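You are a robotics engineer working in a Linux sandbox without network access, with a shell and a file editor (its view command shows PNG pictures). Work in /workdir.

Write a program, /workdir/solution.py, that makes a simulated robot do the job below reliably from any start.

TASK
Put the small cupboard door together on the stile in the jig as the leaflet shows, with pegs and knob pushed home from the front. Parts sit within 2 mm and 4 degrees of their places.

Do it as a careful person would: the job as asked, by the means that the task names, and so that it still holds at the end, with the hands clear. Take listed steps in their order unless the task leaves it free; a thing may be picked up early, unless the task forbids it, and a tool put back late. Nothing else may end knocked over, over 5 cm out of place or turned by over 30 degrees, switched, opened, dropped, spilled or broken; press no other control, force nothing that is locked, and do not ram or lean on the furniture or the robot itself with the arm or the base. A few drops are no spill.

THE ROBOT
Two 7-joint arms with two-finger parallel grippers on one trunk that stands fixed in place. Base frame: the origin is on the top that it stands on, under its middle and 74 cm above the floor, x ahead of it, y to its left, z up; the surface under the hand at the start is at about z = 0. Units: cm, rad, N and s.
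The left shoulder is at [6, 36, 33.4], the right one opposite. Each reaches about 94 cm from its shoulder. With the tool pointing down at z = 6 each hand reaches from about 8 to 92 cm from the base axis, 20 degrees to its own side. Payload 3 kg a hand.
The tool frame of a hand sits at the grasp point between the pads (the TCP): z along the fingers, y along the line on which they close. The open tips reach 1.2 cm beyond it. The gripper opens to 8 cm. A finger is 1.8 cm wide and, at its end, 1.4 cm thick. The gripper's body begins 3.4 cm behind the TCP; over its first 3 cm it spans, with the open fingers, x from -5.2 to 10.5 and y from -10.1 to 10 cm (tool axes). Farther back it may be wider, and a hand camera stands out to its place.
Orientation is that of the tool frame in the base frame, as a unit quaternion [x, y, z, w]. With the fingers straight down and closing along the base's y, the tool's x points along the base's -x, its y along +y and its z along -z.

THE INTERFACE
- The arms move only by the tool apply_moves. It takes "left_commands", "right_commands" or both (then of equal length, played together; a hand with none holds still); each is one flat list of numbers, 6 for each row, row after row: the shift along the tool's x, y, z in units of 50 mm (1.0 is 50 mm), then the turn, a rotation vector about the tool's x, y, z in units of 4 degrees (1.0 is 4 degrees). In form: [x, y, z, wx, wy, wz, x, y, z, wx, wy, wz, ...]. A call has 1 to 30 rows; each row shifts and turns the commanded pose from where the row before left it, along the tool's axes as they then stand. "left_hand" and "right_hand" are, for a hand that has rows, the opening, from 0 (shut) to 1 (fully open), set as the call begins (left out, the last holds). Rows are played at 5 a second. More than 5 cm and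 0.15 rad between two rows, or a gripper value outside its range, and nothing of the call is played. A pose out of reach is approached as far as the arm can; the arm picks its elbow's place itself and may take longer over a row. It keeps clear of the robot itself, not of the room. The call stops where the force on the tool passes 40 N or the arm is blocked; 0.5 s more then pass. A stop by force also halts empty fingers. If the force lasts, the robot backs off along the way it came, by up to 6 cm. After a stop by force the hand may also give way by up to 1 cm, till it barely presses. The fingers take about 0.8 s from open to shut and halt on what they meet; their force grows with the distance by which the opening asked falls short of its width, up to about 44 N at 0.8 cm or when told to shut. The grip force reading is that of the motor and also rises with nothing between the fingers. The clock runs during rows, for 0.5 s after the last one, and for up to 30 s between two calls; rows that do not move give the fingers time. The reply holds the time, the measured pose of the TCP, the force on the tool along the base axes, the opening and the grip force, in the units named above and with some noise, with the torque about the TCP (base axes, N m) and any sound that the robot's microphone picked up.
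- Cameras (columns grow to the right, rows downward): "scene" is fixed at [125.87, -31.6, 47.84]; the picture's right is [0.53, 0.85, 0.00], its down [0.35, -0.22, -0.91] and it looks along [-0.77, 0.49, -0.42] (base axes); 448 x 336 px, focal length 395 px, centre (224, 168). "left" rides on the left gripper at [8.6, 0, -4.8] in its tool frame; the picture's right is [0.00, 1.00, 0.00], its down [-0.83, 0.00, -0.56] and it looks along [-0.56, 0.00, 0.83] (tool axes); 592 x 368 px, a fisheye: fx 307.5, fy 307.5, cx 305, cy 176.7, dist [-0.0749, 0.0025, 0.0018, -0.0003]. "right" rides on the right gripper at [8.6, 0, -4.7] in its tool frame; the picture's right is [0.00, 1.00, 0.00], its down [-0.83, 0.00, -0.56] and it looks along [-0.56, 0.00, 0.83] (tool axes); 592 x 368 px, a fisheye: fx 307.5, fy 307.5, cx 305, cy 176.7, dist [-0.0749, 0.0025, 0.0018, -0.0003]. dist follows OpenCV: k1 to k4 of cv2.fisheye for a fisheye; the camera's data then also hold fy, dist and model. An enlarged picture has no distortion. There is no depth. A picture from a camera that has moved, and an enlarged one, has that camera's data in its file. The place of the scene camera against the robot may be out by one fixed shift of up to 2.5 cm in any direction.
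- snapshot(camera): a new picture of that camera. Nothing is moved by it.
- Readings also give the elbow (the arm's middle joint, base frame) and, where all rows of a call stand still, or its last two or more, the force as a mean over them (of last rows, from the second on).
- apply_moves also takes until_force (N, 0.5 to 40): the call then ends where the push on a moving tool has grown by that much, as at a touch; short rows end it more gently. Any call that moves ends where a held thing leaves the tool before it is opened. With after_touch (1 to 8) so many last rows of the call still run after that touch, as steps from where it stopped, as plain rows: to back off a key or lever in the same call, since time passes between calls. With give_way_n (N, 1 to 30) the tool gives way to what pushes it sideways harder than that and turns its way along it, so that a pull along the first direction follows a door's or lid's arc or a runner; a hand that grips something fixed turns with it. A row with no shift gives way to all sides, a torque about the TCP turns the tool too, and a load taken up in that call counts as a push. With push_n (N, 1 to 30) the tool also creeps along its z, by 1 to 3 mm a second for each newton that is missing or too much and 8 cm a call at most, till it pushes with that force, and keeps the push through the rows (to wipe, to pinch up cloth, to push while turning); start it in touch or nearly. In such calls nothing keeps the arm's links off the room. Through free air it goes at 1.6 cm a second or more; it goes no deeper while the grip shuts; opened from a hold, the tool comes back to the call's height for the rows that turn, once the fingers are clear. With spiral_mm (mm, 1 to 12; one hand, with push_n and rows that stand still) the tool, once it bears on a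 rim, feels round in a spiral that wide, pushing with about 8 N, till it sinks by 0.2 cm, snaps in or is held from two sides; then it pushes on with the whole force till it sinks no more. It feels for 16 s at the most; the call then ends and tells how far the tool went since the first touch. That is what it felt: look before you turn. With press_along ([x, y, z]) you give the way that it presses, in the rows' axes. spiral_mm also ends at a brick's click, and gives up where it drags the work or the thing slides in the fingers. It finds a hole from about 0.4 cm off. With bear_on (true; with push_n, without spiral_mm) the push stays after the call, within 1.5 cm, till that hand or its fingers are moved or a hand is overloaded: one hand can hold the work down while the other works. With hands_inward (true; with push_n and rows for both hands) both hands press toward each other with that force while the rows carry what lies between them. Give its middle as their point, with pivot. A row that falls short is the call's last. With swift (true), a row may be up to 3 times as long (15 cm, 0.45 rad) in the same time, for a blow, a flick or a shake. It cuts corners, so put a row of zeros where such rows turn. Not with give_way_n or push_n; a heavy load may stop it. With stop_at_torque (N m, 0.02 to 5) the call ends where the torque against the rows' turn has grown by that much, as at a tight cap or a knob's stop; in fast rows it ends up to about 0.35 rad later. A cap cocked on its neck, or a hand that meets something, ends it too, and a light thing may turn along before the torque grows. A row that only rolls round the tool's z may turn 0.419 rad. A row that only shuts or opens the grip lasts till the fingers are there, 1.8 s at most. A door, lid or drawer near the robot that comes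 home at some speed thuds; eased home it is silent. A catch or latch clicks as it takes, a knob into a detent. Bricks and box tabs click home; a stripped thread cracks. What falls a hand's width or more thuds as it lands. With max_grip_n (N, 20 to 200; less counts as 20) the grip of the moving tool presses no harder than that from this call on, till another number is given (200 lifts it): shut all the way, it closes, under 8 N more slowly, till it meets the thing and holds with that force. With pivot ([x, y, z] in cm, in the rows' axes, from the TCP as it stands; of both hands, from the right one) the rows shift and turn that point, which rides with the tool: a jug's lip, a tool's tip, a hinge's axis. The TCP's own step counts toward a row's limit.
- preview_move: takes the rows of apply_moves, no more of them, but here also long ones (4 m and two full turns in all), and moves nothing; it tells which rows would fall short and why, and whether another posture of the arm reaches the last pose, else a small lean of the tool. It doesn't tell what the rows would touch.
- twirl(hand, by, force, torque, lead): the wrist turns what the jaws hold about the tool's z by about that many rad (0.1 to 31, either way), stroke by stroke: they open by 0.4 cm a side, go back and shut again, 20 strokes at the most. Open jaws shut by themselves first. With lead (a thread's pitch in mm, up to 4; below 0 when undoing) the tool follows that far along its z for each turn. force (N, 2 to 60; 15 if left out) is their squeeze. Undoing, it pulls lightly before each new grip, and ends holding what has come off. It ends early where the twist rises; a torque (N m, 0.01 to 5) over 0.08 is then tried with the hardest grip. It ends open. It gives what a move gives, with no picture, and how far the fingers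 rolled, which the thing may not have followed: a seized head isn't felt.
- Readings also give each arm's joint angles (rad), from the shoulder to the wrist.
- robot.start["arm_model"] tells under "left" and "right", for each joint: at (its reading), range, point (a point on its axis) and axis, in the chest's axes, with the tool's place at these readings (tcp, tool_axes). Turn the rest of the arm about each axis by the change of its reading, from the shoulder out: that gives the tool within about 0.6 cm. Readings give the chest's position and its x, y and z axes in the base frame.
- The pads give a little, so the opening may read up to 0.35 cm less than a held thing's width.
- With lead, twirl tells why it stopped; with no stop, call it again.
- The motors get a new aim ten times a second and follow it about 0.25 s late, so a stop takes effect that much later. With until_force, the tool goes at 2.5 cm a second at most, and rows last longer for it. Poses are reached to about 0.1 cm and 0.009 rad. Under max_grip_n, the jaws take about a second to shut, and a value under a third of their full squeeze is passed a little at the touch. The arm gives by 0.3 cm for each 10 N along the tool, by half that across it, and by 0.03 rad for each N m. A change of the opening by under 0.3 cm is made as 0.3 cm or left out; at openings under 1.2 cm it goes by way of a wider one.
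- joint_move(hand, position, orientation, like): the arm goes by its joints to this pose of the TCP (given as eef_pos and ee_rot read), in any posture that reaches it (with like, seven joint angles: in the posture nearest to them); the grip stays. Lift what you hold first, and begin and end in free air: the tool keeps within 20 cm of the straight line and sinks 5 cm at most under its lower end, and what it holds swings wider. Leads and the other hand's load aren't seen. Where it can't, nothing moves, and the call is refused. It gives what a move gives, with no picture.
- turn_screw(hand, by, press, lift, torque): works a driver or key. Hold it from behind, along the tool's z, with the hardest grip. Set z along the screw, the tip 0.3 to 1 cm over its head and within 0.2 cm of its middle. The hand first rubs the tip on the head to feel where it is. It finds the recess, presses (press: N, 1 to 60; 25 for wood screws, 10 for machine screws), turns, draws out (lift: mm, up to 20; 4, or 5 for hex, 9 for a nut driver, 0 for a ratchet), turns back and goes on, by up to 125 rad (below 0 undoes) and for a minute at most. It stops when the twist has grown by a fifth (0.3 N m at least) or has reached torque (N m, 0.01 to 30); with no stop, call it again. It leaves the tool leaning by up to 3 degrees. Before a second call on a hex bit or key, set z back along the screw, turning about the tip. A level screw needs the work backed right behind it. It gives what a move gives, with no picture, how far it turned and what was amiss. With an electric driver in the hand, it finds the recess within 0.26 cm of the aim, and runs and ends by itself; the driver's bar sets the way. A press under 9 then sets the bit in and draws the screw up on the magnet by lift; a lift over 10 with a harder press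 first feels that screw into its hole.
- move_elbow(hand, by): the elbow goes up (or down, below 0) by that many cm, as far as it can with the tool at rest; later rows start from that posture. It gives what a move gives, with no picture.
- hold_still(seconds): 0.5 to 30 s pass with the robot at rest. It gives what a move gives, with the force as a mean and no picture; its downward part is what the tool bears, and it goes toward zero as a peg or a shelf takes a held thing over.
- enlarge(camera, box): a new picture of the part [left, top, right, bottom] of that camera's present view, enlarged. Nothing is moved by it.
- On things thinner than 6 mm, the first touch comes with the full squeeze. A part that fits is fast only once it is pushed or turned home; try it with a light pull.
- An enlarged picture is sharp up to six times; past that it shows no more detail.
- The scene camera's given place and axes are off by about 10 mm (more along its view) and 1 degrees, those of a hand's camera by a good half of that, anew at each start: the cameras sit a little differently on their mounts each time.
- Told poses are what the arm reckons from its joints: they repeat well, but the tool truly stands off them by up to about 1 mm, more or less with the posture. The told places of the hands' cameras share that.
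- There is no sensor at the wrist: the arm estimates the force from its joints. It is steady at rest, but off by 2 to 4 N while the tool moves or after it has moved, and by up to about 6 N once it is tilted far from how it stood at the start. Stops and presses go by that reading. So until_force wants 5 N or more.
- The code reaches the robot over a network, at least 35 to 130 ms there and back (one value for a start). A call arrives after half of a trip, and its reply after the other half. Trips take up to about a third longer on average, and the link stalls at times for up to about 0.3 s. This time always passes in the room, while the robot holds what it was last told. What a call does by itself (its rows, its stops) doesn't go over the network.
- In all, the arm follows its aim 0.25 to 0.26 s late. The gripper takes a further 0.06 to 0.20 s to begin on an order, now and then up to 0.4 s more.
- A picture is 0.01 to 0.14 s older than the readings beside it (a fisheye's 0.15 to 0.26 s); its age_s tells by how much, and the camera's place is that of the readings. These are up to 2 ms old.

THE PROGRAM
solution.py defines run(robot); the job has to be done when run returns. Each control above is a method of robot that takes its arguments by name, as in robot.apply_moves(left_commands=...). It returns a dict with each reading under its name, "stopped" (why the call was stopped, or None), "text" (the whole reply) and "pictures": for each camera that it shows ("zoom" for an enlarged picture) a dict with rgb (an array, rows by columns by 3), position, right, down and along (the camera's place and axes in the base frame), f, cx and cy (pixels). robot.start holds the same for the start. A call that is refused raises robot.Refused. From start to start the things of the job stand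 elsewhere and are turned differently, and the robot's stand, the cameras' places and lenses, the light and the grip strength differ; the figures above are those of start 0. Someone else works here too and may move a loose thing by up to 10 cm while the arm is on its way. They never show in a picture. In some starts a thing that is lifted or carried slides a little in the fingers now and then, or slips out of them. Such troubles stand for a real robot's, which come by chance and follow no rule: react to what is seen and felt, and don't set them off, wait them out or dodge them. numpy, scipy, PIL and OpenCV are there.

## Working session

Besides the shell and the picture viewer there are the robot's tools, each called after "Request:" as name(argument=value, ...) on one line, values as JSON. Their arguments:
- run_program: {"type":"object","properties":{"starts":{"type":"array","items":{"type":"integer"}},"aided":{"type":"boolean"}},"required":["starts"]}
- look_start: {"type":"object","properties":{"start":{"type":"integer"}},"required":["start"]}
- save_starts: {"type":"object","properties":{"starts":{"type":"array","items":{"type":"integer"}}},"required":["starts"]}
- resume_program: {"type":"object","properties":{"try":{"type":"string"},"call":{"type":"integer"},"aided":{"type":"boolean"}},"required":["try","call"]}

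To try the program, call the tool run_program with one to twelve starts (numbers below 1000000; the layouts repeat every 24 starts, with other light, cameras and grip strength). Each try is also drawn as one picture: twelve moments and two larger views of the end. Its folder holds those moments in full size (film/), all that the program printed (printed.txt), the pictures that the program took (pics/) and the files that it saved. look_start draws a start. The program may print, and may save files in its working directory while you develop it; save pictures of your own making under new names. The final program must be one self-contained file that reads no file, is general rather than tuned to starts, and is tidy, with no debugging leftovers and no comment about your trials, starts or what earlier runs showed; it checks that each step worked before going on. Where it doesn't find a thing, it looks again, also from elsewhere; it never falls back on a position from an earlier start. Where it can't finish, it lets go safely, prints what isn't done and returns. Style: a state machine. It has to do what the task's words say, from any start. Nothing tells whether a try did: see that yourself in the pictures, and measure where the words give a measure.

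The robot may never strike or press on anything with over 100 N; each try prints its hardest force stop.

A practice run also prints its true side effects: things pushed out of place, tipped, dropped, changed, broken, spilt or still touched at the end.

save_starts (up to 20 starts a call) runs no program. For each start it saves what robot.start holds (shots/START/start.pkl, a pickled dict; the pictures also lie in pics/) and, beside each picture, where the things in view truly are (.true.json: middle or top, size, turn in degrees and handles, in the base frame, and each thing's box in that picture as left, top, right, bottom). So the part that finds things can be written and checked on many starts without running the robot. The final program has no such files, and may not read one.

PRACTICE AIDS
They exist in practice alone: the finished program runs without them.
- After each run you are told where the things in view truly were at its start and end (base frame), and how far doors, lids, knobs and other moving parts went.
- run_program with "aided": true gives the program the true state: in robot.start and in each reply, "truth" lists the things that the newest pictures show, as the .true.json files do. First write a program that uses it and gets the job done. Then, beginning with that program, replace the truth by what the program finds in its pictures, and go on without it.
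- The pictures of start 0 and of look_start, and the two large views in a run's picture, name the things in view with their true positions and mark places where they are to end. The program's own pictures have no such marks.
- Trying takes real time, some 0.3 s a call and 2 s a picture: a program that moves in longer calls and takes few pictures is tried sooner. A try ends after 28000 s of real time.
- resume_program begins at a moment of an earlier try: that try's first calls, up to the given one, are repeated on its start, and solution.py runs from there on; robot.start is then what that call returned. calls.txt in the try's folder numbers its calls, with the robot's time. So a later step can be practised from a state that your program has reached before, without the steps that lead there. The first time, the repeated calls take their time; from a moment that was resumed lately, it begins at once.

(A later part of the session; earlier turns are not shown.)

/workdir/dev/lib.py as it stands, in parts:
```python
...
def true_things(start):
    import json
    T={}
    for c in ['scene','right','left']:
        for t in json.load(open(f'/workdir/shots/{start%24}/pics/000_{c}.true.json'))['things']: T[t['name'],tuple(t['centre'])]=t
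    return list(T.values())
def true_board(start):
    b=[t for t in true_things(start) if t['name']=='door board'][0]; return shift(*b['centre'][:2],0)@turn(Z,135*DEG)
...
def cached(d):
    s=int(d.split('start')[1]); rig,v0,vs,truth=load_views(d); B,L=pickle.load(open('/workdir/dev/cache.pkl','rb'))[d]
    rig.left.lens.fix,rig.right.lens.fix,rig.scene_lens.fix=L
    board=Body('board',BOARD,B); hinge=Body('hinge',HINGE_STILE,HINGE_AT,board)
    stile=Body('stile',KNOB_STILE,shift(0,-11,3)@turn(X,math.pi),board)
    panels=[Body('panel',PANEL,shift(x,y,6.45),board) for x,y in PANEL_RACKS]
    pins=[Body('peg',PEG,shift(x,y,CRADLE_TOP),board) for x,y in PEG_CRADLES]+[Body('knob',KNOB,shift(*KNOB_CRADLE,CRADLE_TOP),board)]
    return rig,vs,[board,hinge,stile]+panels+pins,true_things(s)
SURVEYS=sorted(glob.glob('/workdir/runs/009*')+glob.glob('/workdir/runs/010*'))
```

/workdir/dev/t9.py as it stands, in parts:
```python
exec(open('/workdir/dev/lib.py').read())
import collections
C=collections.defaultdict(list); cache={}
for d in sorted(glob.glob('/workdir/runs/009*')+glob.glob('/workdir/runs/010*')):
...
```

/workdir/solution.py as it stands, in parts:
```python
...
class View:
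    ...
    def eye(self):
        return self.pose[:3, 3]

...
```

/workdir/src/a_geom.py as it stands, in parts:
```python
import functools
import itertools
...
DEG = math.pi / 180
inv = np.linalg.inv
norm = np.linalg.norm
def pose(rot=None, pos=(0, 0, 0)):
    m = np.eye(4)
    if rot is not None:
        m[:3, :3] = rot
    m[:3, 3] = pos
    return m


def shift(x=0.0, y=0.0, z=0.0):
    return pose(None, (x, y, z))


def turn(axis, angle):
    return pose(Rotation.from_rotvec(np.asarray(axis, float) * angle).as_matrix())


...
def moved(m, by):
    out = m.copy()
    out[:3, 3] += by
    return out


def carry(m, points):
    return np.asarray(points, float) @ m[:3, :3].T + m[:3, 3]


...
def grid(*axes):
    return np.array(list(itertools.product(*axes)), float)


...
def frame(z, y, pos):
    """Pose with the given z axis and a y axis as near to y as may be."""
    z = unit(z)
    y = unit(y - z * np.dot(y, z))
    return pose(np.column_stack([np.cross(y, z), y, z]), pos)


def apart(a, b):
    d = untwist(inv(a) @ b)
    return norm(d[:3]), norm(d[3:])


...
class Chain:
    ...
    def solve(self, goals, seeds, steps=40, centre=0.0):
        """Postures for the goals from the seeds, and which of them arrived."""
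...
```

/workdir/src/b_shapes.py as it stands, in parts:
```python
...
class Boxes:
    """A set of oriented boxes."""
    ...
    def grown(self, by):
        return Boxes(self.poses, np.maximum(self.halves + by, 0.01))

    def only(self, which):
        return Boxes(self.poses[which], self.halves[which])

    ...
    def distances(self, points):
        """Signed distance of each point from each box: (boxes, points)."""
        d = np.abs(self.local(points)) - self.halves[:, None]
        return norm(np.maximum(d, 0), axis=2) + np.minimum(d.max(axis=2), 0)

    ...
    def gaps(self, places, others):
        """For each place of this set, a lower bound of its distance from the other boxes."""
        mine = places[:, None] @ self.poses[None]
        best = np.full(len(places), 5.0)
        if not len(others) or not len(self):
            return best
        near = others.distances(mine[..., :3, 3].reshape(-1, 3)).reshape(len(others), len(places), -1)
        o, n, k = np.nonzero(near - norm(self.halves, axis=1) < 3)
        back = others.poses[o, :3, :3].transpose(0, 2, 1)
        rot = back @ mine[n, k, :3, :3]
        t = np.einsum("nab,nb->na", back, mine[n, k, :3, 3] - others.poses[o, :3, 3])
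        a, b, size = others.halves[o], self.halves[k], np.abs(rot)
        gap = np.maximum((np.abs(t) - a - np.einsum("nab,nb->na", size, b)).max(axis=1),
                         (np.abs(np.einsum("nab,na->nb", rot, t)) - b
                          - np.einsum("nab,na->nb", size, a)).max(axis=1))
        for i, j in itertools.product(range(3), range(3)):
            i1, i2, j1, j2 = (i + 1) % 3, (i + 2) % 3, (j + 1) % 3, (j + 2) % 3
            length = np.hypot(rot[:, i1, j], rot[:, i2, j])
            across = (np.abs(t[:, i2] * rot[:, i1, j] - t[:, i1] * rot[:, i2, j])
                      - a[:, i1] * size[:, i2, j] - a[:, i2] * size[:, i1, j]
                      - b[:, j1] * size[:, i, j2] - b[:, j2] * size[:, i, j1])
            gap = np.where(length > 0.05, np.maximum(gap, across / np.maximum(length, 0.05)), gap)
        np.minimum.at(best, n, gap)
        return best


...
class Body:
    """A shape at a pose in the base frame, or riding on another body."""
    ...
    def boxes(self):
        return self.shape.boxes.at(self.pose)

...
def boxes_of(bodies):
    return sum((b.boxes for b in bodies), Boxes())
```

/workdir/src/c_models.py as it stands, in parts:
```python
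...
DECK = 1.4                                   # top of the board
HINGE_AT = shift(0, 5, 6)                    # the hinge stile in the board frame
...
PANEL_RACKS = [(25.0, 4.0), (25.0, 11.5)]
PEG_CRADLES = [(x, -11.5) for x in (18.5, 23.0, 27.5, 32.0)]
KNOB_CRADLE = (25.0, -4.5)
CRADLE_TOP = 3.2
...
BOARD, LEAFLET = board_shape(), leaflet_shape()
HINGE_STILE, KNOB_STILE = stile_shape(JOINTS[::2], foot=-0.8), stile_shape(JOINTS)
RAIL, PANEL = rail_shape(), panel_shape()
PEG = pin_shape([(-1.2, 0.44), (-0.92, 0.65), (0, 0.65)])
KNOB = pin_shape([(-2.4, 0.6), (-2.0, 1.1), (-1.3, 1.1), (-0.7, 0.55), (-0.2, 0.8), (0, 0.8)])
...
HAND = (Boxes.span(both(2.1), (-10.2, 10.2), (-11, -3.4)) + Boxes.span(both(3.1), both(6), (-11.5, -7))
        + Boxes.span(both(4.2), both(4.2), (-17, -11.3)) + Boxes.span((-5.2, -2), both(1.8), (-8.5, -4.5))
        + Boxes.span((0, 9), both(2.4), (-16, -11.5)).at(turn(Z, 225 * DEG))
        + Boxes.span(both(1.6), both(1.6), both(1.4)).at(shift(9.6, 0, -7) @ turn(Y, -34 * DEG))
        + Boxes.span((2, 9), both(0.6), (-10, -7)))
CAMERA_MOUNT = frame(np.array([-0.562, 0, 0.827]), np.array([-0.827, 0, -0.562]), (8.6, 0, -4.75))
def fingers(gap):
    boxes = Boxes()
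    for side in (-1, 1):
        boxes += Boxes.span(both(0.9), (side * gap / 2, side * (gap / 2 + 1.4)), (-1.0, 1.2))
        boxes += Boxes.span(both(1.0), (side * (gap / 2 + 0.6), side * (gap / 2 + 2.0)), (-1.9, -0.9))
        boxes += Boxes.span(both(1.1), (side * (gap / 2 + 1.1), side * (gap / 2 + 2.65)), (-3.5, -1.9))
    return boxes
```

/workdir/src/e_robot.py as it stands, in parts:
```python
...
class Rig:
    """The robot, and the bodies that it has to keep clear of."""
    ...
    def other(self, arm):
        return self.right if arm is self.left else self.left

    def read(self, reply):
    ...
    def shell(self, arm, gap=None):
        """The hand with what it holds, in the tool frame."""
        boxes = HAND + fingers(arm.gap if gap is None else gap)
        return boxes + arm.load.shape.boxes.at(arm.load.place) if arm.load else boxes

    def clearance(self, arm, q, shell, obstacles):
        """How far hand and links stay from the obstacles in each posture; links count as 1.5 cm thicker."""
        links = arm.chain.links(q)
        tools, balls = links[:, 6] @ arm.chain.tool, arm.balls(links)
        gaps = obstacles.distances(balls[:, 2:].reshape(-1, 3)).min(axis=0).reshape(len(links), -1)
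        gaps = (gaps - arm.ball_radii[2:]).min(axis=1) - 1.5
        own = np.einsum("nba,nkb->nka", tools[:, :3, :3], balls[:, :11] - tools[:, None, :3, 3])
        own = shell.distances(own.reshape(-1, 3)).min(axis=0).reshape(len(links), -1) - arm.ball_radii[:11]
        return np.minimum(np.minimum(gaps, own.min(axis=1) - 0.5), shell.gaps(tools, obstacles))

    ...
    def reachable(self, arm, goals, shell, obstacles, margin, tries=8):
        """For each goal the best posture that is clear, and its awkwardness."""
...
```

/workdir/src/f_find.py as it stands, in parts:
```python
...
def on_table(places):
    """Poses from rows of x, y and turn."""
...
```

View /workdir/dev/m.png

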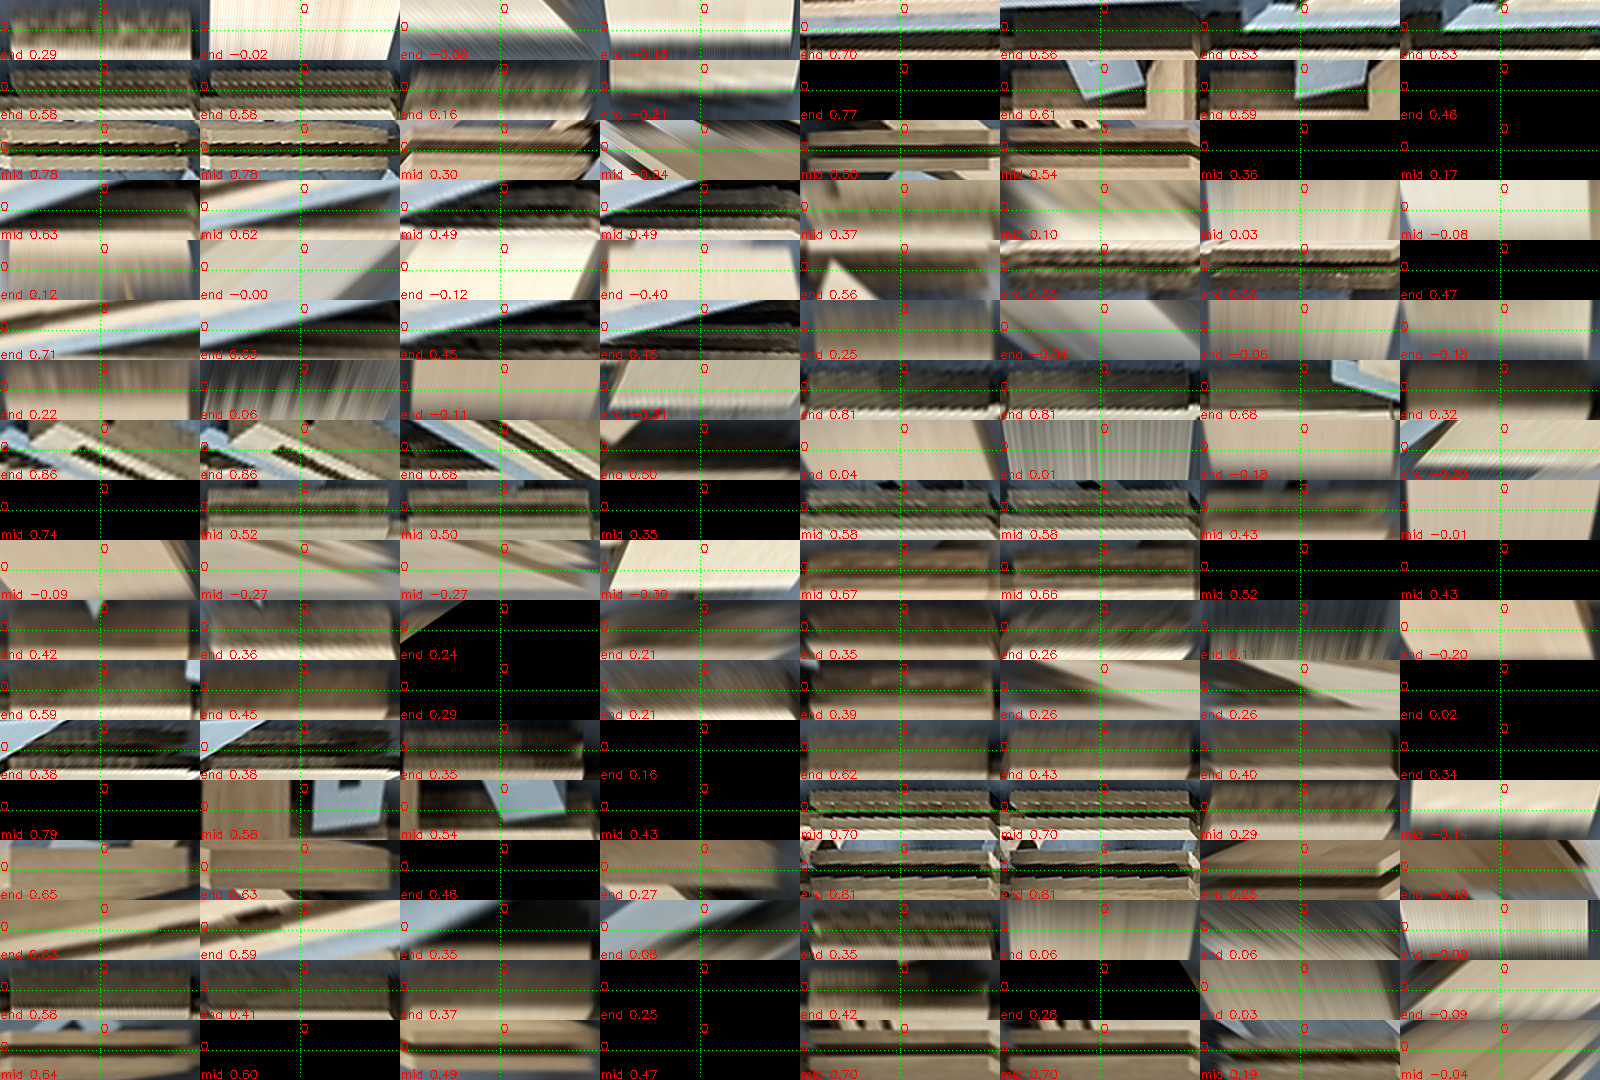

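```bash
cd /workdir
cat > src/g_grips.py <<'E'


# ----------------------------------------------------------------------------
# Ways to hold each kind of part, and the choice among them
# ----------------------------------------------------------------------------
class Grips:
    """Tool poses in a part's frame that close on one width, each with a cost.

    Askew grips do not lie flat on the faces and only serve to move a part elsewhere.
    """

    def __init__(self, shape, width, costed, askew=False):
        poses, costs = (np.array(c) for c in zip(*costed))
        poses, costs = np.concatenate([poses, poses @ turn(Z, math.pi)]), np.tile(costs, 2)
        keep = HAND.gaps(poses, shape.boxes) > 0.25
        self.width, self.poses, self.costs, self.askew = width, poses[keep], costs[keep], askew


def pinch(closing, angle, at):
    """The tool at a point, closing along one axis and turned about it from pointing down."""
    return shift(*at) @ turn(closing, angle) @ frame(-Z, closing, (0, 0, 0))


def rail_grips():
    wide, flat, askew = [], [], []
    for angle, z, back in itertools.product(np.arange(0, 360, 15) * DEG, (-3.8, -2, 0, 2, 3.8), (0, 0.4, 0.7)):
        side = np.sign(round(math.sin(angle), 3))
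        if side or not back:
            cost = 0.5 * back + 0.03 * z * z
            wide.append((pinch(X, angle, (0, -side * back, z)), cost))
            flat.append((pinch(Y, angle, (side * 1.4 * back, 0, z)), cost))
        if abs(math.sin(angle)) > 0.8 and back < 0.5:
            for roll in np.array([-32, -22, -12, 12, 22, 32]) * DEG:
                grip = pinch(X, angle, (0, -side * (0.55 + back), z))
                askew.append((turn(Z, roll) @ grip, cost + 4 * abs(roll)))
    return [Grips(RAIL, 3.2, wide), Grips(RAIL, 2.0, flat), Grips(RAIL, 3.2, askew, askew=True)]


def panel_grips():
    return [Grips(PANEL, 1.3, [(turn(Y, half) @ pinch(Y, angle, (0, 0, 3.3)), abs(angle))
                               for half in (0, math.pi) for angle in np.array([-15, 0, 15]) * DEG])]


def stile_grips():
    return [Grips(KNOB_STILE, 2.0, [(pinch(Y, math.pi + angle, (x, 0, -0.4)), abs(angle) + 0.2 * abs(x))
                                    for x in (-3, 0, 3) for angle in np.array([-30, -15, 0, 15, 30]) * DEG])]


def pin_grips(shape, width, middle):
    """The fingers' foremost corner stays just behind the shoulder, level with the axis."""
    costed = []
    for roll, tilt in itertools.product(np.arange(0, 360, 15) * DEG, np.array([30, 35, 40, 50, 60]) * DEG):
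        ahead, under = 0.9 * math.cos(tilt) + 1.2 * math.sin(tilt), 1.2 * math.cos(tilt) - 0.9 * math.sin(tilt)
        costed.append((turn(Y, roll) @ pinch(X, tilt, (0, middle - ahead, under - 0.15)), 0.0))
    return [Grips(shape, width, costed)]


class Part(Body):
    """A loose part of the door."""

    KINDS = {"rail": (RAIL, rail_grips()), "panel": (PANEL, panel_grips()), "stile": (KNOB_STILE, stile_grips()),
             "peg": (PEG, pin_grips(PEG, 1.3, 0.0)), "knob": (KNOB, pin_grips(KNOB, 2.2, -0.5))}

    def __init__(self, kind, place, base=None):
        shape, self.grips = self.KINDS[kind]
        super().__init__(kind, shape, place, base)
        self.fitted = False
        self.grooves = np.zeros(2)     # evidence of a groove on a rail's -x and +x side


class Plan:
    """Which arm takes a part how, and where it sets it down."""

    def __init__(self, cost, arm, grips, grip, gap, target, q_pick, q_place):
        self.cost, self.arm, self.width, self.askew, self.grip = cost, arm, grips.width, grips.askew, grip
        self.gap, self.target, self.q_pick, self.q_place = gap, target, q_pick, q_place


BACK = 7.0     # how far behind a grip the hand starts and ends
LIFT = 6.0     # how far a part is lifted, and how far before its place it arrives


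def room_along(shell, tools, obstacles, *paths):
    """The least clearance of the shell at the tool poses and on straight paths from them."""
    room = shell.gaps(tools, obstacles)
    for path, share in itertools.product(paths, (0.2, 0.5, 1.0)):
        live = room > 0
        poses = tools[live].copy()
        poses[:, :3, 3] += share * np.broadcast_to(path, (len(tools), 3))[live]
        if live.any():
            room[live] = np.minimum(room[live], shell.gaps(poses, obstacles))
    return room


def postures_along(rig, arm, tools, ends, obstacles):
    """For each tool pose: the posture at the end of its first path, and how awkward all is (inf if out of reach)."""
    q, cost = rig.reachable(arm, tools, Boxes(), obstacles, 0.0, 6)
    cost += 0.05 * norm(q - arm.q, axis=1)
    for end in ends[::-1]:
        goals = tools.copy()
        goals[:, :3, 3] += end
        outer, ok = arm.chain.solve(goals, q, 12)
        ok &= (arm.chain.room(outer) > 0.12) & (outer[:, 3] > 0.55)
        cost[~(ok & (rig.clearance(arm, outer, Boxes(), obstacles) > 0))] = np.inf
    return outer, cost


def choose(rig, part, targets, way, liking, askew=False):
    """The best plan that takes the part to one of the target poses, arriving along the way; or None.

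    liking gives a cost for tool poses at the targets.
    """
    obstacles = rig.room + boxes_of([b for b in rig.bodies if b is not part])
    options = []
    for grips, spare in itertools.product(part.grips, (2.2, 1.0)):
        if grips.askew and not askew:
            continue
        gap = min(8.0, grips.width + spare + 0.5 * grips.askew)
        picks = part.pose @ grips.poses
        room = room_along(HAND.grown(0.25) + fingers(gap), picks, obstacles, -BACK * picks[:, :3, 2], LIFT * Z)
        g, t = np.nonzero((room > 0.12)[:, None] & np.ones(len(targets), bool))
        if not len(g):
            continue
        places = np.asarray(targets)[t] @ grips.poses[g]
        there = room_along(HAND.grown(0.25) + fingers(grips.width + 0.9), places, obstacles,
                           -BACK * places[:, :3, 2], -LIFT * way)
        costs = (grips.costs[g] + liking(places, t) + 0.5 * (spare < 2)
                 + 1.5 * np.maximum(0.4 - room[g], 0) + 1.5 * np.maximum(0.4 - there, 0))
        options += [(costs[k], grips, grips.poses[g[k]], gap, targets[t[k]])
                    for k in np.nonzero((there > 0.05) & np.isfinite(costs))[0]]
    options.sort(key=lambda option: option[0])
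    best = None
    for first in range(0, min(len(options), 600), 50):
        batch = options[first:first + 50]
        if best and batch[0][0] + 0.6 > best.cost:
            break
        picks = np.array([part.pose @ option[2] for option in batch])
        places = np.array([option[4] @ option[2] for option in batch])
        for arm in rig.arms:
            around = obstacles + rig.other(arm).column
            q_pick, one = postures_along(rig, arm, picks, [-BACK * picks[:, :3, 2], LIFT * Z], around)
            q_place, two = postures_along(rig, arm, places, [-LIFT * way, -BACK * places[:, :3, 2]], around)
            costs = np.array([option[0] for option in batch]) + one + two + 0.1 * norm(q_pick - q_place, axis=1)
            k = costs.argmin()
            if costs[k] < (best.cost if best else np.inf):
                best = Plan(costs[k], arm, *batch[k][1:], q_pick[k], q_place[k])
    return best
E
python3 - <<'E'
p='/workdir/src/e_robot.py'; s=open(p).read()
s=s.replace("own = shell.distances(own.reshape(-1, 3)).min(axis=0)","own = (shell + HAND).distances(own.reshape(-1, 3)).min(axis=0)")
open(p,'w').write(s)
E
cat > dev/t12.py <<'E'
exec(open('/workdir/dev/lib.py').read())
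# planner on true layouts
def true_rail(t):
    c=t['centre']; h=t['foot_top_z'][1]-t['foot_top_z'][0]; R=turn(Z,t['yaw']*DEG)
    if t['tilt']==0: return shift(*c)@R
    if abs(h-2)<.3: return shift(*c)@R@turn(X,90*DEG)
    if abs(h-3.2)<.3: return shift(*c)@R@turn(Y,90*DEG)
def world(s):
    st=pickle.load(open(f'/workdir/shots/{s}/start.pkl','rb'))
    class R: start=st
    rig=Rig(R); B=true_board(s); T=true_things(s)
    board=Body('board',BOARD,B); hinge=Body('hinge',HINGE_STILE,HINGE_AT,board)
    stile=Part('stile',shift(0,-11,3)@turn(X,math.pi),board)
    panels=[Part('panel',shift(x,y,6.45),board) for x,y in PANEL_RACKS]
    pins=[Part('peg',shift(x,y,CRADLE_TOP),board) for x,y in PEG_CRADLES]+[Part('knob',shift(*KNOB_CRADLE,CRADLE_TOP),board)]
    lf=[t for t in T if 'leaflet' in t['name']]
    L=shift(*lf[0]['centre'][:2],0)@turn(Z,lf[0]['yaw']*DEG)@shift(0,-9.65,0) if lf else B@shift(0,23,0)
    rails=[]
    for t in T:
        if 'rail' in t['name']:
            m=true_rail(t)
            if m is None: m=[x for x in pickle.load(open('/workdir/runs/009_start17/found.pkl','rb'))[1:] if norm(x[:3,3]-t['centre'])<1][0]
            rails.append(Part('rail',m)); rails[-1].name=t['name']
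    rig.bodies=[board,hinge,stile,Body('leaflet',LEAFLET,L)]+panels+pins+rails
    return rig,board,stile,panels,pins,rails
def desc(p,board,part):
    if p is None: return 'None'
    F=inv(board.pose)@p.target@p.grip
    return f'{p.arm.name} c={p.cost:.1f} w={p.width} gap={p.gap:.1f} toolz={F[:3,2].round(2)} camside={F[:3,0].round(2)} tcp={F[:3,3].round(1)}'
if __name__=='__main__' and len(sys.argv)>2:
  for s in range(int(sys.argv[1]),int(sys.argv[2])):
    rig,board,stile,panels,pins,rails=world(s); print(s)
    for r in sorted(rails,key=lambda r:r.name[0]!='m'):
        t=time.process_time(); out=[]
        flips=[np.eye(4),turn(X,math.pi)]
        sets=[[board.pose@shift(0,5,12.1)@turn(Z,a)@f for a in(0,math.pi) for f in flips]] if r.name[0]=='m' else [[board.pose@shift(u,5,12.1)@turn(Z,a)@f for f in flips] for u,a in((-10,0),(10,math.pi))]
        for T in sets:
            def liking(places,t):
                tip=np.einsum('nab,nb->na',inv(places@CAMERA_MOUNT),np.c_[np.array(T)[t][:,:3,3]-[0,0,7.4],np.ones(len(t))])
                return 3*np.maximum(np.arctan2(norm(tip[:,:2],axis=1),tip[:,2])-.4,0)
            out.append(desc(choose(rig,r,T,-Z,liking),board,r))
        print('  ',r.name[:3],carry(inv(board.pose),r.middle).round(0),' | '.join(out),round(time.process_time()-t,1))
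E
export OMP_NUM_THREADS=1 OPENBLAS_NUM_THREADS=1; python3 dev/t12.py 0 12 > /tmp/a & python3 dev/t12.py 12 24 > /tmp/b; wait; cat /tmp/a /tmp/b | sed 's/toolz=//g; s/camside=//g; s/tcp=//g; s/  */ /g; s/gap=//g' | cut -c1-200
```

```text
0
 mid [-23. -17. 8.] left c=1.0 w=3.2 5.4 [-0. -0.71 -0.71] [-0. -0.71 0.71] [ 0. 5. 14.1] 3.9
 end [-30. -17. 2.] None | None 1.8
 end [-9. 11. 2.] right c=2.7 w=3.2 5.4 [-0. 0.71 -0.71] [ 0. -0.71 -0.71] [-10. 4.3 15.9] | None 0.9
1
 mid [-26. 13. 2.] left c=1.8 w=3.2 5.4 [ 0. 0.97 -0.26] [-0. 0.26 0.97] [-0. 4.3 14.1] 1.1
 end [-18. 13. 2.] right c=4.1 w=3.2 5.4 [ 0. -0.87 -0.5 ] [ 0. -0.5 0.87] [-10. 5.7 10.1] | left c=1.8 w=3.2 5.4 [ 0. 0.87 -0.5 ] [-0. -0.5 -0.87] [10. 4.3 10.1] 1.1
 end [-29. -9. 2.] right c=4.7 w=3.2 5.4 [ 0. -0.87 -0.5 ] [-0. 0.5 -0.87] [-10. 5.7 15.9] | right c=3.3 w=3.2 5.4 [ 0. 0.87 -0.5 ] [-0. -0.5 -0.87] [10. 4.3 15.9] 2.0
2
 mid [-26. -6. 2.] left c=4.2 w=3.2 5.4 [-0. 1. -0.] [-0. 0. 1.] [-0. 4.3 15.9] 0.8
 end [-18. 8. 2.] left c=2.4 w=3.2 5.4 [-0. 0.97 -0.26] [-0. 0.26 0.97] [-10. 4.3 15.9] | None 1.2
 end [-13. -0. 2.] None | left c=1.8 w=3.2 5.4 [ 0. 0.87 -0.5 ] [-0. -0.5 -0.87] [10. 4.3 14.1] 1.0
3
 mid [-27. 3. 8.] right c=0.6 w=3.2 5.4 [ 0. 0.71 -0.71] [-0. 0.71 0.71] [-0. 5. 14.1] 2.8
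 end [-6. 14. 2.] None | None 0.7
 end [-30. -3. 2.] None | None 1.1
4
 mid [-4. 12. 4.] left c=2.8 w=3.2 4.2 [0. 1. 0.] [-0. -0. 1.] [-0. 4.6 14.1] 0.6
 end [-12. -17. 2.] left c=2.2 w=3.2 5.4 [-0. 1. -0.] [-0. 0. 1.] [-10. 4.3 12.1] | left c=1.7 w=3.2 5.4 [ 0. 0.97 -0.26] [-0. 0.26 0.97] [10. 4.3 12.1] 1.7
 end [-6. 12. 2.] None | None 0.7
5
 mid [-24. -1. 5.] left c=1.4 w=3.2 5.4 [-0. 0.87 -0.5 ] [-0. 0.5 0.87] [-0. 4.6 14.1] 2.0
 end [-3. 13. 2.] None | None 0.7
 end [-15. 15. 2.] right c=1.7 w=3.2 5.4 [-0. 0.87 -0.5 ] [-0. 0.5 0.87] [-10. 4.3 10.1] | left c=1.7 w=3.2 5.4 [ 0. 0.97 -0.26] [-0. 0.26 0.97] [10. 4.3 10.1] 1.4
6
 mid [-35. -10. 2.] right c=1.8 w=3.2 5.4 [ 0. 0.71 -0.71] [-0. -0.71 -0.71] [-0. 4.3 14.1] 2.3
 end [-16. 1. 2.] None | None 0.8
 end [-19. -6. 2.] left c=1.6 w=3.2 5.4 [-0. 0.97 -0.26] [-0. 0.26 0.97] [-10. 4.3 12.1] | left c=2.5 w=3.2 5.4 [ 0. 0.97 -0.26] [-0. 0.26 0.97] [10. 4.3 12.1] 1.5
7
 mid [-30. -3. 2.] None 0.4
 end [-24. -6. 8.] right c=0.7 w=3.2 5.4 [-0. 0.71 -0.71] [-0. 0.71 0.71] [-10. 5. 14.1] | right c=0.7 w=3.2 5.4 [ 0. 0.71 -0.71] [-0. 0.71 0.71] [10. 5. 14.1] 4.3
 end [-16. -7. 2.] left c=1.8 w=3.2 5.4 [-0. 0.97 -0.26] [-0. 0.26 0.97] [-10. 4.3 12.1] | None 1.0
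8
 mid [-9. 13. 2.] None 0.4
 end [-26. 4. 2.] right c=1.9 w=3.2 5.4 [-0. 0.87 -0.5 ] [-0. 0.5 0.87] [-10. 4.3 15.9] | right c=4.2 w=3.2 5.4 [-0. -0.5 -0.87] [-0. 0.87 -0.5 ] [10. 5.7 15.9] 1.2
 end [-25. -14. 2.] right c=2.1 w=3.2 5.4 [-0. 0.97 -0.26] [-0. 0.26 0.97] [-10. 4.3 15.9] | None 1.1
9
 mid [-4. 13. 2.] None 0.4
 end [-19. 15. 2.] right c=1.7 w=3.2 5.4 [-0. 0.87 -0.5 ] [ 0. -0.5 -0.87] [-10. 4.3 12.1] | right c=1.6 w=3.2 5.4 [ 0. 0.87 -0.5 ] [-0. 0.5 0.87] [10. 4.3 12.1] 2.4
 end [-33. -2. 2.] right c=4.4 w=3.2 5.4 [ 0. -0.87 -0.5 ] [-0. 0.5 -0.87] [-10. 5.7 12.1] | right c=2.5 w=3.2 5.4 [ 0. 0.87 -0.5 ] [-0. -0.5 -0.87] [10. 4.3 12.1] 2.9
10
 mid [-15. -4. 2.] right c=1.4 w=3.2 5.4 [ 0. 0.87 -0.5 ] [-0. -0.5 -0.87] [-0. 4.3 12.1] 1.2
 end [-31. -7. 2.] right c=5.6 w=3.2 5.4 [ 0. -0.87 -0.5 ] [-0. 0.5 -0.87] [-10. 5.7 15.9] | right c=2.9 w=3.2 4.2 [ 0. 0.87 -0.5 ] [-0. -0.5 -0.87] [10. 4.3 10.1] 2.1
 end [-32. -17. 2.] None | right c=1.6 w=3.2 5.4 [ 0. 0.87 -0.5 ] [-0. 0.5 0.87] [10. 4.3 14.1] 2.5
11
 mid [-23. -6. 8.] left c=0.9 w=3.2 5.4 [-0. 0.71 -0.71] [-0. 0.71 0.71] [-0. 5. 14.1] 2.7
 end [-2. 11. 2.] None | None 0.7
 end [-13. -7. 2.] None | None 0.7
12
 mid [-25. -11. 5.] left c=1.1 w=3.2 5.4 [-0. 0.87 -0.5 ] [ 0. -0.5 -0.87] [-0. 5. 10.1] 2.1
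 end [-19. -14. 2.] left c=1.8 w=3.2 5.4 [-0. 0.97 -0.26] [-0. 0.26 0.97] [-10. 4.3 14.1] | None 1.2
 end [-26. 14. 2.] left c=1.8 w=3.2 5.4 [-0. 0.71 -0.71] [ 0. -0.71 -0.71] [-10. 4.3 14.1] | left c=1.9 w=3.2 5.4 [ 0. 0.97 -0.26] [-0. 0.26 0.97] [10. 4.3 10.1] 2.4
13
 mid [-34. 3. 2.] left c=1.5 w=3.2 5.4 [-0. 0.87 -0.5 ] [ 0. -0.5 -0.87] [-0. 4.3 12.1] 1.6
 end [-5. 17. 2.] None | left c=1.6 w=3.2 5.4 [ 0. 0.87 -0.5 ] [-0. -0.5 -0.87] [10. 4.3 12.1] 1.5
 end [-17. -17. 8.] right c=1.0 w=3.2 5.4 [-0. 0.71 -0.71] [-0. 0.71 0.71] [-10. 5. 14.1] | right c=0.8 w=3.2 5.4 [ 0. 0. -1.] [-0. 1. 0.] [10. 5. 15.9] 4.2
14
 mid [-22. 14. 2.] left c=1.6 w=3.2 5.4 [ 0. 0.97 -0.26] [-0. 0.26 0.97] [-0. 4.3 12.1] 1.0
 end [-10. -17. 2.] left c=1.9 w=3.2 5.4 [-0. 0.97 -0.26] [-0. 0.26 0.97] [-10. 4.3 12.1] | right c=3.0 w=3.2 4.2 [ 0. 0.71 -0.71] [-0. -0.71 -0.71] [10. 4.3 15.9] 1.5
 end [ 3. 16. 2.] None | None 0.7
15
 mid [-34. -14. 2.] left c=1.6 w=3.2 5.4 [-0. 0.87 -0.5 ] [-0. 0.5 0.87] [-0. 4.3 14.1] 2.3
 end [-19. 1. 2.] None | None 0.8
 end [-19. 15. 2.] left c=1.6 w=3.2 5.4 [-0. 0.87 -0.5 ] [ 0. -0.5 -0.87] [-10. 4.3 10.1] | left c=2.1 w=3.2 5.4 [0. 1. 0.] [-0. -0. 1.] [10. 4.3 14.1] 3.0
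16
 mid [-35. -9. 8.] right c=0.8 w=3.2 5.4 [ 0. 0.71 -0.71] [-0. 0.71 0.71] [-0. 5. 14.1] 3.2
 end [-17. 14. 2.] None | left c=2.4 w=3.2 5.4 [ 0. 0.97 -0.26] [-0. 0.26 0.97] [10. 4.3 15.9] 1.1
 end [-29. 7. 2.] left c=2.0 w=3.2 5.4 [-0. 0.97 -0.26] [-0. 0.26 0.97] [-10. 4.3 10.1] | left c=2.2 w=3.2 5.4 [0. 1. 0.] [-0. -0. 1.] [10. 4.3 14.1] 1.5
17
 mid [ -6. -17. 2.] left c=2.5 w=3.2 4.2 [-0. 1. -0.] [-0. 0. 1.] [-0. 4.3 14.1] 0.6
 end [-15. 23. 5.] None | right c=3.0 w=2.0 3.0 [ 1. -0. -0.] [ 0. -0. 1.] [ 9. 5. 14.1] 1.0
 end [-6. 20. 1.] None | None 0.7
18
 mid [-33. 7. 2.] right c=3.0 w=3.2 5.4 [-0. 0.71 -0.71] [ 0. -0.71 -0.71] [ 0. 4.3 15.9] 2.4
 end [-11. -7. 2.] right c=3.7 w=3.2 5.4 [ 0. -0.87 -0.5 ] [ 0. -0.5 0.87] [-10. 5.7 15.9] | left c=2.8 w=3.2 5.4 [ 0. 0.97 -0.26] [-0. 0.26 0.97] [10. 4.3 15.9] 1.1
 end [ -3. -16. 2.] left c=2.7 w=3.2 4.2 [-0. 0.97 -0.26] [ 0. -0.26 -0.97] [-10. 4.3 14.1] | None 1.0
19
 mid [-32. -11. 2.] right c=1.6 w=3.2 5.4 [ 0. 0.87 -0.5 ] [-0. 0.5 0.87] [-0. 4.3 14.1] 1.2
 end [-21. -3. 2.] left c=1.9 w=3.2 5.4 [-0. 0.97 -0.26] [-0. 0.26 0.97] [-10. 4.3 14.1] | left c=1.7 w=3.2 5.4 [ 0. 0.87 -0.5 ] [-0. -0.5 -0.87] [10. 4.3 10.1] 1.4
 end [-30. 9. 2.] right c=2.1 w=3.2 5.4 [-0. 0.87 -0.5 ] [-0. 0.5 0.87] [-10. 4.3 14.1] | None 1.5
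20
 mid [ -5. -15. 2.] None 0.3
 end [-31. 13. 2.] left c=1.8 w=3.2 5.4 [-0. 0.97 -0.26] [-0. 0.26 0.97] [-10. 4.3 10.1] | left c=1.6 w=3.2 5.4 [ 0. 0.87 -0.5 ] [-0. -0.5 -0.87] [10. 4.3 12.1] 2.5
 end [-6. 11. 2.] None | None 0.7
21
 mid [-18. 20. 2.] None 0.3
 end [-35. 8. 8.] right c=0.5 w=3.2 5.4 [-0. 0.71 -0.71] [-0. 0.71 0.71] [-10. 5. 14.1] | right c=0.8 w=3.2 5.4 [ 0. 0.71 -0.71] [-0. 0.71 0.71] [10. 4.6 12.1] 4.6
 end [-30. -7. 2.] None | None 1.3
22
 mid [-16. -6. 2.] right c=1.5 w=3.2 5.4 [-0. 0.87 -0.5 ] [-0. 0.5 0.87] [-0. 4.3 14.1] 1.3
 end [-35. 1. 2.] right c=1.2 w=3.2 5.4 [-0. 0.87 -0.5 ] [ 0. -0.5 -0.87] [-10. 5. 10.1] | right c=1.1 w=3.2 5.4 [ 0. 0.87 -0.5 ] [-0. 0.5 0.87] [10. 5. 14.1] 2.9
 end [ -3. -16. 2.] None | None 0.6
23
 mid [-29. 4. 2.] left c=1.7 w=3.2 5.4 [ 0. 0.97 -0.26] [-0. 0.26 0.97] [-0. 4.3 10.1] 1.3
 end [-21. -13. 2.] left c=1.9 w=3.2 5.4 [-0. 0.97 -0.26] [-0. 0.26 0.97] [-10. 4.3 10.1] | left c=1.8 w=3.2 5.4 [ 0. 0.97 -0.26] [-0. 0.26 0.97] [10. 4.3 14.1] 1.4
 end [-14. -0. 2.] left c=2.3 w=3.2 5.4 [-0. 0.97 -0.26] [-0. 0.26 0.97] [-10. 4.3 15.9] | None 1.0
```

```bash
cd /workdir; python3 - <<'E'
p='/workdir/src/g_grips.py'; s=open(p).read()
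a=s.index("class Grips:"); b=s.index("def panel_grips")
s=s[:a]+'''class Grips:
    """Tool poses in a part's frame that close on one width, each with a cost and a skew.

    A skew turns the hand about the part as it takes it; the part comes square as the fingers shut.
    Grips that are not sure only serve to lay a part down elsewhere.
    """

    def __init__(self, shape, width, rows, sure=True):
        held = np.array([row[0] @ flip for row in rows for flip in (np.eye(4), turn(Z, math.pi))])
        costs = np.repeat([row[1] for row in rows], 2)
        taken = np.repeat([row[2] if len(row) > 2 else np.eye(4) for row in rows], 2, axis=0) @ held
        keep = (HAND.gaps(held, shape.boxes) > 0.25) & (HAND.gaps(taken, shape.boxes) > 0.25)
        self.width, self.sure = width, sure
        self.held, self.taken, self.costs = held[keep], taken[keep], costs[keep]


def pinch(closing, angle, at):
    """The tool at a point, closing along one axis and turned about it from pointing down."""
    return shift(*at) @ turn(closing, angle) @ frame(-Z, closing, (0, 0, 0))


def rail_grips():
    wide, flat, skewed, tenon = [], [], [], []
    for angle in np.arange(0, 360, 15) * DEG:
        side = np.sign(round(math.sin(angle), 3))
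        for z, back in itertools.product((-3.8, -2, 0, 2, 3.8), (0, 0.45, 0.7) if side else (0,)):
            cost = 0.5 * back + 0.03 * z * z
            wide.append((pinch(X, angle, (0, -side * back, z)), cost))
            flat.append((pinch(Y, angle, (side * 1.4 * back, 0, z)), cost))
        if abs(math.sin(angle)) > 0.8:
            lean = 0.3 * abs(math.cos(angle))
            for roll in np.array([-30, -20, -10, 0, 10, 20, 30]) * DEG:
                skew, back = turn(Z, roll), 0.45 + lean + 1.5 * abs(roll)
                skewed += [(pinch(X, angle, (0, -side * back, z)), 0.03 * z * z + 4 * abs(roll), skew)
                           for z in (-3.8, -2, 0, 2, 3.8)]
                tenon += [(pinch(X, angle, (0, -side * (0.45 + lean + 0.6 * abs(roll)), z)), 1.5 + 4 * abs(roll), skew)
                          for z in (-6.2, 6.2)]
    return [Grips(RAIL, 3.2, wide), Grips(RAIL, 2.0, flat),
            Grips(RAIL, 3.2, skewed, sure=False), Grips(RAIL, 2.0, tenon, sure=False)]


'''+s[b:]
a=s.index("class Plan:")
s=s[:a]+'''BACK = 7.0     # how far behind a grip the hand starts and ends
LIFT = 6.0     # how far a part is lifted, and how far before its place it arrives
Hold = collections.namedtuple("Hold", "cost width gap taken held")
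Plan = collections.namedtuple("Plan", "cost arm hold target q_pick q_place")


def room_along(shell, tools, obstacles, *paths):
    """The least clearance of the shell at the poses and on straight paths from them."""
    room = shell.gaps(tools, obstacles)
    for path, share in itertools.product(paths, (0.2, 0.5, 1.0)):
        live = room > -0.4
        poses = tools[live].copy()
        poses[:, :3, 3] += share * np.broadcast_to(path, (len(tools), 3))[live]
        room[live] = np.minimum(room[live], shell.gaps(poses, obstacles))
    return room


def postures_along(rig, arm, tools, paths, obstacles):
    """For each tool pose, the posture at the end of its first path and how awkward it is (inf if out of reach)."""
    q, cost = rig.reachable(arm, tools, Boxes(), obstacles, 0.0, 6)
    cost += 0.05 * norm(q - arm.q, axis=1)
    for path in paths[::-1]:
        goals = tools.copy()
        goals[:, :3, 3] += path
        outer, ok = arm.chain.solve(goals, q, 12)
        ok &= (arm.chain.room(outer) > 0.12) & (outer[:, 3] > 0.55)
        cost[~(ok & (rig.clearance(arm, outer, Boxes(), obstacles) > 0))] = np.inf
    return outer, cost


def holds_for(part, obstacles, sure):
    """The ways to take the part where it lies."""
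    holds = []
    if room_along(part.shape.boxes, moved(part.pose, 0.5 * Z)[None], obstacles, LIFT * Z)[0] < -0.3:
        return holds
    for grips in part.grips:
        left = np.full(len(grips.costs), grips.sure or not sure)
        for spare, extra in ((2.2, 0), (1.4, 0.3), (0.8, 0.8)):
            gap = min(8.0, grips.width + spare)
            picks = part.pose @ grips.taken[left]
            room = room_along(HAND.grown(0.25) + fingers(gap), picks, obstacles, -BACK * picks[:, :3, 2], LIFT * Z)
            room[fingers(gap).gaps(grips.taken[left], part.shape.boxes) < 0.15] = 0
            for k, free in zip(np.nonzero(left)[0], room):
                if free > 0.12:
                    cost = grips.costs[k] + extra + 1.5 * max(0.4 - free, 0)
                    holds.append(Hold(cost, grips.width, gap, grips.taken[k], grips.held[k]))
                    left[k] = False
    return holds


def choose(rig, part, targets, way, liking=None, sure=True):
    """The best plan that takes the part to one of the target poses, arriving along the way; or None.

    liking gives a further cost from the tool poses and the targets.
    """
    obstacles = rig.room + boxes_of([b for b in rig.bodies if b is not part])
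    holds = holds_for(part, obstacles, sure)
    if not holds:
        return None
    h, t = grid(range(len(holds)), range(len(targets))).astype(int).T
    targets = np.asarray(targets)
    picks = (part.pose @ np.array([hold.taken for hold in holds]))[h]
    places = targets[t] @ np.array([hold.held for hold in holds])[h]
    widths, costs = np.array([(hold.width, hold.cost) for hold in holds])[h].T
    costs += liking(places, targets[t]) if liking else 0
    for width in set(widths):
        live = (widths == width) & (places[:, 2, 2] < 0.3) & np.isfinite(costs)
        room = room_along(HAND.grown(0.25) + fingers(width + 0.9), places[live], obstacles,
                          -BACK * places[live, :3, 2], -LIFT * way)
        costs[live] += np.where(room > 0.05, 1.5 * np.maximum(0.4 - room, 0), np.inf)
    order = [k for k in np.argsort(costs) if np.isfinite(costs[k]) and places[k, 2, 2] < 0.3]
    best = None
    for first in range(0, min(len(order), 600), 50):
        batch = order[first:first + 50]
        if best and costs[batch[0]] + 0.8 > best.cost:
            break
        for arm in rig.arms:
            q_pick, one = postures_along(rig, arm, picks[batch], [-BACK * picks[batch, :3, 2], LIFT * Z], obstacles)
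            q_place, two = postures_along(rig, arm, places[batch], [-LIFT * way, -BACK * places[batch, :3, 2]], obstacles)
            total = costs[batch] + one + two + 0.1 * norm(q_pick - q_place, axis=1)
            k = total.argmin()
            if total[k] < (best.cost if best else np.inf):
                best = Plan(total[k], arm, holds[h[batch[k]]], targets[t[batch[k]]], q_pick[k], q_place[k])
    return best


def free_spots(rig, board, rail):
    """Poses of a rail lying flat on the board with room for a leaning hand, the roomiest and nearest first."""
    obstacles = rig.room + boxes_of([b for b in rig.bodies if b is not rail])
    obstacles = obstacles.only(obstacles.poses[:, 2, 3] + obstacles.halves[:, 2] > DECK + 0.5)
    places = grid(np.arange(-33, 22, 1.5), np.arange(-14, 15, 2), np.arange(0, 180, 15) * DEG)
    spots = board.pose @ on_table(places) @ shift(z=DECK + 1) @ turn(X, 90 * DEG)
    spots = spots[RAIL.boxes.gaps(spots, obstacles) > 1.2]
    ends = np.stack([carry(inv(board.pose), (spots @ shift(z=z))[:, :3, 3]) for z in (-3, 3)])
    spots = spots[(np.abs(ends[..., :2]) < [34, 15.5]).all(axis=(0, 2))]
    room = np.zeros(len(spots))
    for grip in (pinch(X, -60 * DEG, (0, 0.7, 0)), pinch(X, -120 * DEG, (0, 0.7, 0)) @ turn(Z, math.pi)):
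        room += np.clip((HAND + fingers(5.4)).gaps(spots @ grip, obstacles), -0.2, 1.0)
    order = np.argsort(0.02 * norm(spots[:, :3, 3] - rail.middle, axis=1) - room)
    chosen = []
    for spot in spots[order[room[order] > 0.3]]:
        if len(chosen) < 8 and all(norm(spot[:3, 3] - c[:3, 3]) > 5 or abs(spot[:3, 2] @ c[:3, 2]) < 0.8 for c in chosen):
            chosen.append(spot)
    return chosen
'''
open(p,'w').write(s)
p='/workdir/src/a_geom.py'; s=open(p).read()
s=s.replace("import functools","import collections\nimport functools")
open(p,'w').write(s)
p='/workdir/src/b_shapes.py'; s=open(p).read()
s=s.replace("        if not len(others) or not len(self):","        if not len(others) or not len(self) or not len(places):")
open(p,'w').write(s)
E
cat > dev/t13.py <<'E'
import sys
A=sys.argv[1:]; sys.argv=sys.argv[:1]
exec(open('/workdir/dev/t12.py').read())
SYM=[np.eye(4),turn(X,math.pi),turn(Y,math.pi),turn(Z,math.pi)]
for s in range(int(A[0]),int(A[1])):
    rig,board,stile,panels,pins,rails=world(s); print(s)
    slots=[0,-10,10]
    for r in sorted(rails,key=lambda r:r.name[0]!='m'):
        t=time.process_time(); u=slots.pop(0)
        T=[board.pose@shift(u,5,12.1)@turn(Z,math.pi*(u>0))@f for f in (SYM if u==0 else SYM[:2])]
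        p=choose(rig,r,T,-Z); msg='direct %.1f'%p.cost if p else ''
        if not p:
            obs=rig.room+boxes_of([b for b in rig.bodies if b is not r]); H=holds_for(r,obs,False); spots=free_spots(rig,board,r)
            msg=f'holds {len(H)} spots {len(spots)}'
            for sp in spots if H else []:
                p=choose(rig,r,[sp@f for f in SYM],-Z,sure=False)
                if p:
                    old=r.pose; r.pose=p.target; p2=choose(rig,r,T,-Z); r.pose=old
                    msg+=f' stage {p.arm.name} {p.cost:.1f} w{p.hold.width} gap{p.hold.gap:.1f} skew{apart(p.hold.taken,p.hold.held)[1]/DEG:.0f} at {carry(inv(board.pose),sp[:3,3])[:2].round()} then {p2.cost if p2 else -1:.1f}'
                    if p2: break
                else: msg+=' x'
        print('  ',r.name[:3],carry(inv(board.pose),r.middle).round(0),msg,round(time.process_time()-t,1))
        r.pose=T[0]
E
export OMP_NUM_THREADS=1 OPENBLAS_NUM_THREADS=1; python3 dev/t13.py 0 12 > /tmp/a & python3 dev/t13.py 12 24 > /tmp/b; wait; cat /tmp/a /tmp/b | sed 's/  */ /g' | cut -c1-200
```

```text
0
 mid [-23. -17. 8.] direct 1.0 1.4
 end [-30. -17. 2.] holds 242 spots 8 stage right 3.6 w2.0 gap4.2 skew20 at [-33. -6.] then 2.1 8.6
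 end [-9. 11. 2.] holds 4 spots 8 stage right 2.0 w3.2 gap5.4 skew0 at [-30. 14.] then 3.0 3.3
1
 mid [-26. 13. 2.] direct 1.4 0.8
 end [-18. 13. 2.] direct 1.3 0.8
 end [-29. -9. 2.] direct 2.5 0.6
2
 mid [-26. -6. 2.] direct 3.3 0.5
 end [-18. 8. 2.] direct 1.6 0.6
 end [-13. -0. 2.] direct 1.5 0.5
3
 mid [-27. 3. 8.] direct 0.7 1.2
 end [-6. 14. 2.] holds 0 spots 8 1.4
 end [-30. -3. 2.] holds 40 spots 8 stage right 1.0 w3.2 gap5.4 skew0 at [-33. -4.] then 1.9 4.0
4
 mid [-4. 12. 4.] direct 1.9 0.5
 end [-12. -17. 2.] direct 1.5 0.5
 end [-6. 12. 2.] holds 0 spots 8 1.4
5
 mid [-24. -1. 5.] direct 1.2 1.0
 end [-3. 13. 2.] holds 0 spots 8 1.5
 end [-15. 15. 2.] holds 19 spots 8 stage right 1.0 w3.2 gap5.4 skew0 at [-30. 14.] then 1.5 3.7
6
 mid [-35. -10. 2.] direct 1.7 1.1
 end [-16. 1. 2.] holds 4 spots 8 stage right 2.3 w2.0 gap4.2 skew0 at [-33. 4.] then -1.0 stage right 2.0 w2.0 gap4.2 skew0 at [-33. 12.] then 2.8 4.9
 end [-19. -6. 2.] direct 2.1 0.5
7
 mid [-30. -3. 2.] holds 6 spots 8 stage right 2.2 w2.0 gap4.2 skew0 at [-33. 4.] then 1.3 3.2
 end [-24. -6. 8.] direct 0.7 1.0
 end [-16. -7. 2.] direct 1.4 0.6
8
 mid [-9. 13. 2.] holds 0 spots 6 1.5
 end [-26. 4. 2.] direct 1.7 0.5
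 end [-25. -14. 2.] holds 77 spots 8 stage right 1.1 w3.2 gap5.4 skew0 at [-33. -6.] then 1.2 3.8
9
 mid [-4. 13. 2.] holds 0 spots 6 1.5
 end [-19. 15. 2.] direct 1.1 0.7
 end [-33. -2. 2.] direct 2.5 0.8
10
 mid [-15. -4. 2.] direct 1.3 0.7
 end [-31. -7. 2.] direct 4.8 0.7
 end [-32. -17. 2.] direct 1.4 0.8
11
 mid [-23. -6. 8.] direct 0.8 1.3
 end [-2. 11. 2.] holds 0 spots 8 1.5
 end [-13. -7. 2.] direct 1.5 0.5
12
 mid [-25. -11. 5.] direct 1.0 1.1
 end [-19. -14. 2.] direct 1.1 0.9
 end [-26. 14. 2.] direct 1.5 0.7
13
 mid [-34. 3. 2.] direct 1.3 1.0
 end [-5. 17. 2.] holds 44 spots 8 stage right 1.4 w3.2 gap5.4 skew0 at [-30. 14.] then 1.7 4.2
 end [-17. -17. 8.] direct 0.9 1.3
14
 mid [-22. 14. 2.] direct 1.2 0.7
 end [-10. -17. 2.] direct 1.1 0.7
 end [ 3. 16. 2.] holds 0 spots 8 1.5
15
 mid [-34. -14. 2.] direct 1.5 1.8
 end [-19. 1. 2.] holds 0 spots 8 1.6
 end [-19. 15. 2.] direct 2.9 0.8
16
 mid [-35. -9. 8.] direct 0.9 1.3
 end [-17. 14. 2.] holds 10 spots 8 stage right 1.4 w3.2 gap5.4 skew0 at [-20. 14.] then 1.1 3.4
 end [-29. 7. 2.] direct 1.4 0.6
17
 mid [ -6. -17. 2.] direct 1.7 0.7
 end [-15. 23. 5.] holds 0 spots 8 0.4
 end [-6. 20. 1.] holds 0 spots 8 1.5
18
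 mid [-33. 7. 2.] direct 2.8 1.1
 end [-11. -7. 2.] direct 3.7 0.4
 end [ -3. -16. 2.] holds 177 spots 8 stage right 1.4 w3.2 gap4.6 skew0 at [-33. -6.] then -1.0 stage right 1.4 w3.2 gap4.6 skew0 at [-33. 2.] then -1.0 stage right 1.4 w3.2 gap4.6 skew0 at [-33. 12.]
19
 mid [-32. -11. 2.] direct 1.4 0.7
 end [-21. -3. 2.] direct 1.4 0.5
 end [-30. 9. 2.] holds 47 spots 8 stage right 0.7 w3.2 gap5.4 skew0 at [-33. 12.] then 1.3 4.0
20
 mid [ -5. -15. 2.] holds 58 spots 7 stage left 2.3 w3.2 gap4.6 skew10 at [-17. -4.] then 1.2 3.8
 end [-31. 13. 2.] direct 1.5 0.8
 end [-6. 11. 2.] holds 0 spots 8 1.5
21
 mid [-18. 20. 2.] holds 0 spots 7 1.4
 end [-35. 8. 8.] direct 0.9 1.1
 end [-30. -7. 2.] holds 38 spots 8 stage right 0.6 w3.2 gap5.4 skew0 at [-33. -6.] then 1.9 4.4
22
 mid [-16. -6. 2.] direct 1.3 0.8
 end [-35. 1. 2.] direct 1.2 1.0
 end [ -3. -16. 2.] holds 90 spots 8 stage right 2.8 w2.0 gap3.4 skew0 at [-33. -6.] then 1.5 4.3
23
 mid [-29. 4. 2.] direct 1.3 0.7
 end [-21. -13. 2.] direct 1.7 0.5
 end [-14. -0. 2.] holds 9 spots 8 stage right 1.5 w3.2 gap5.4 skew0 at [-33. 4.] then 3.5 3.5
```

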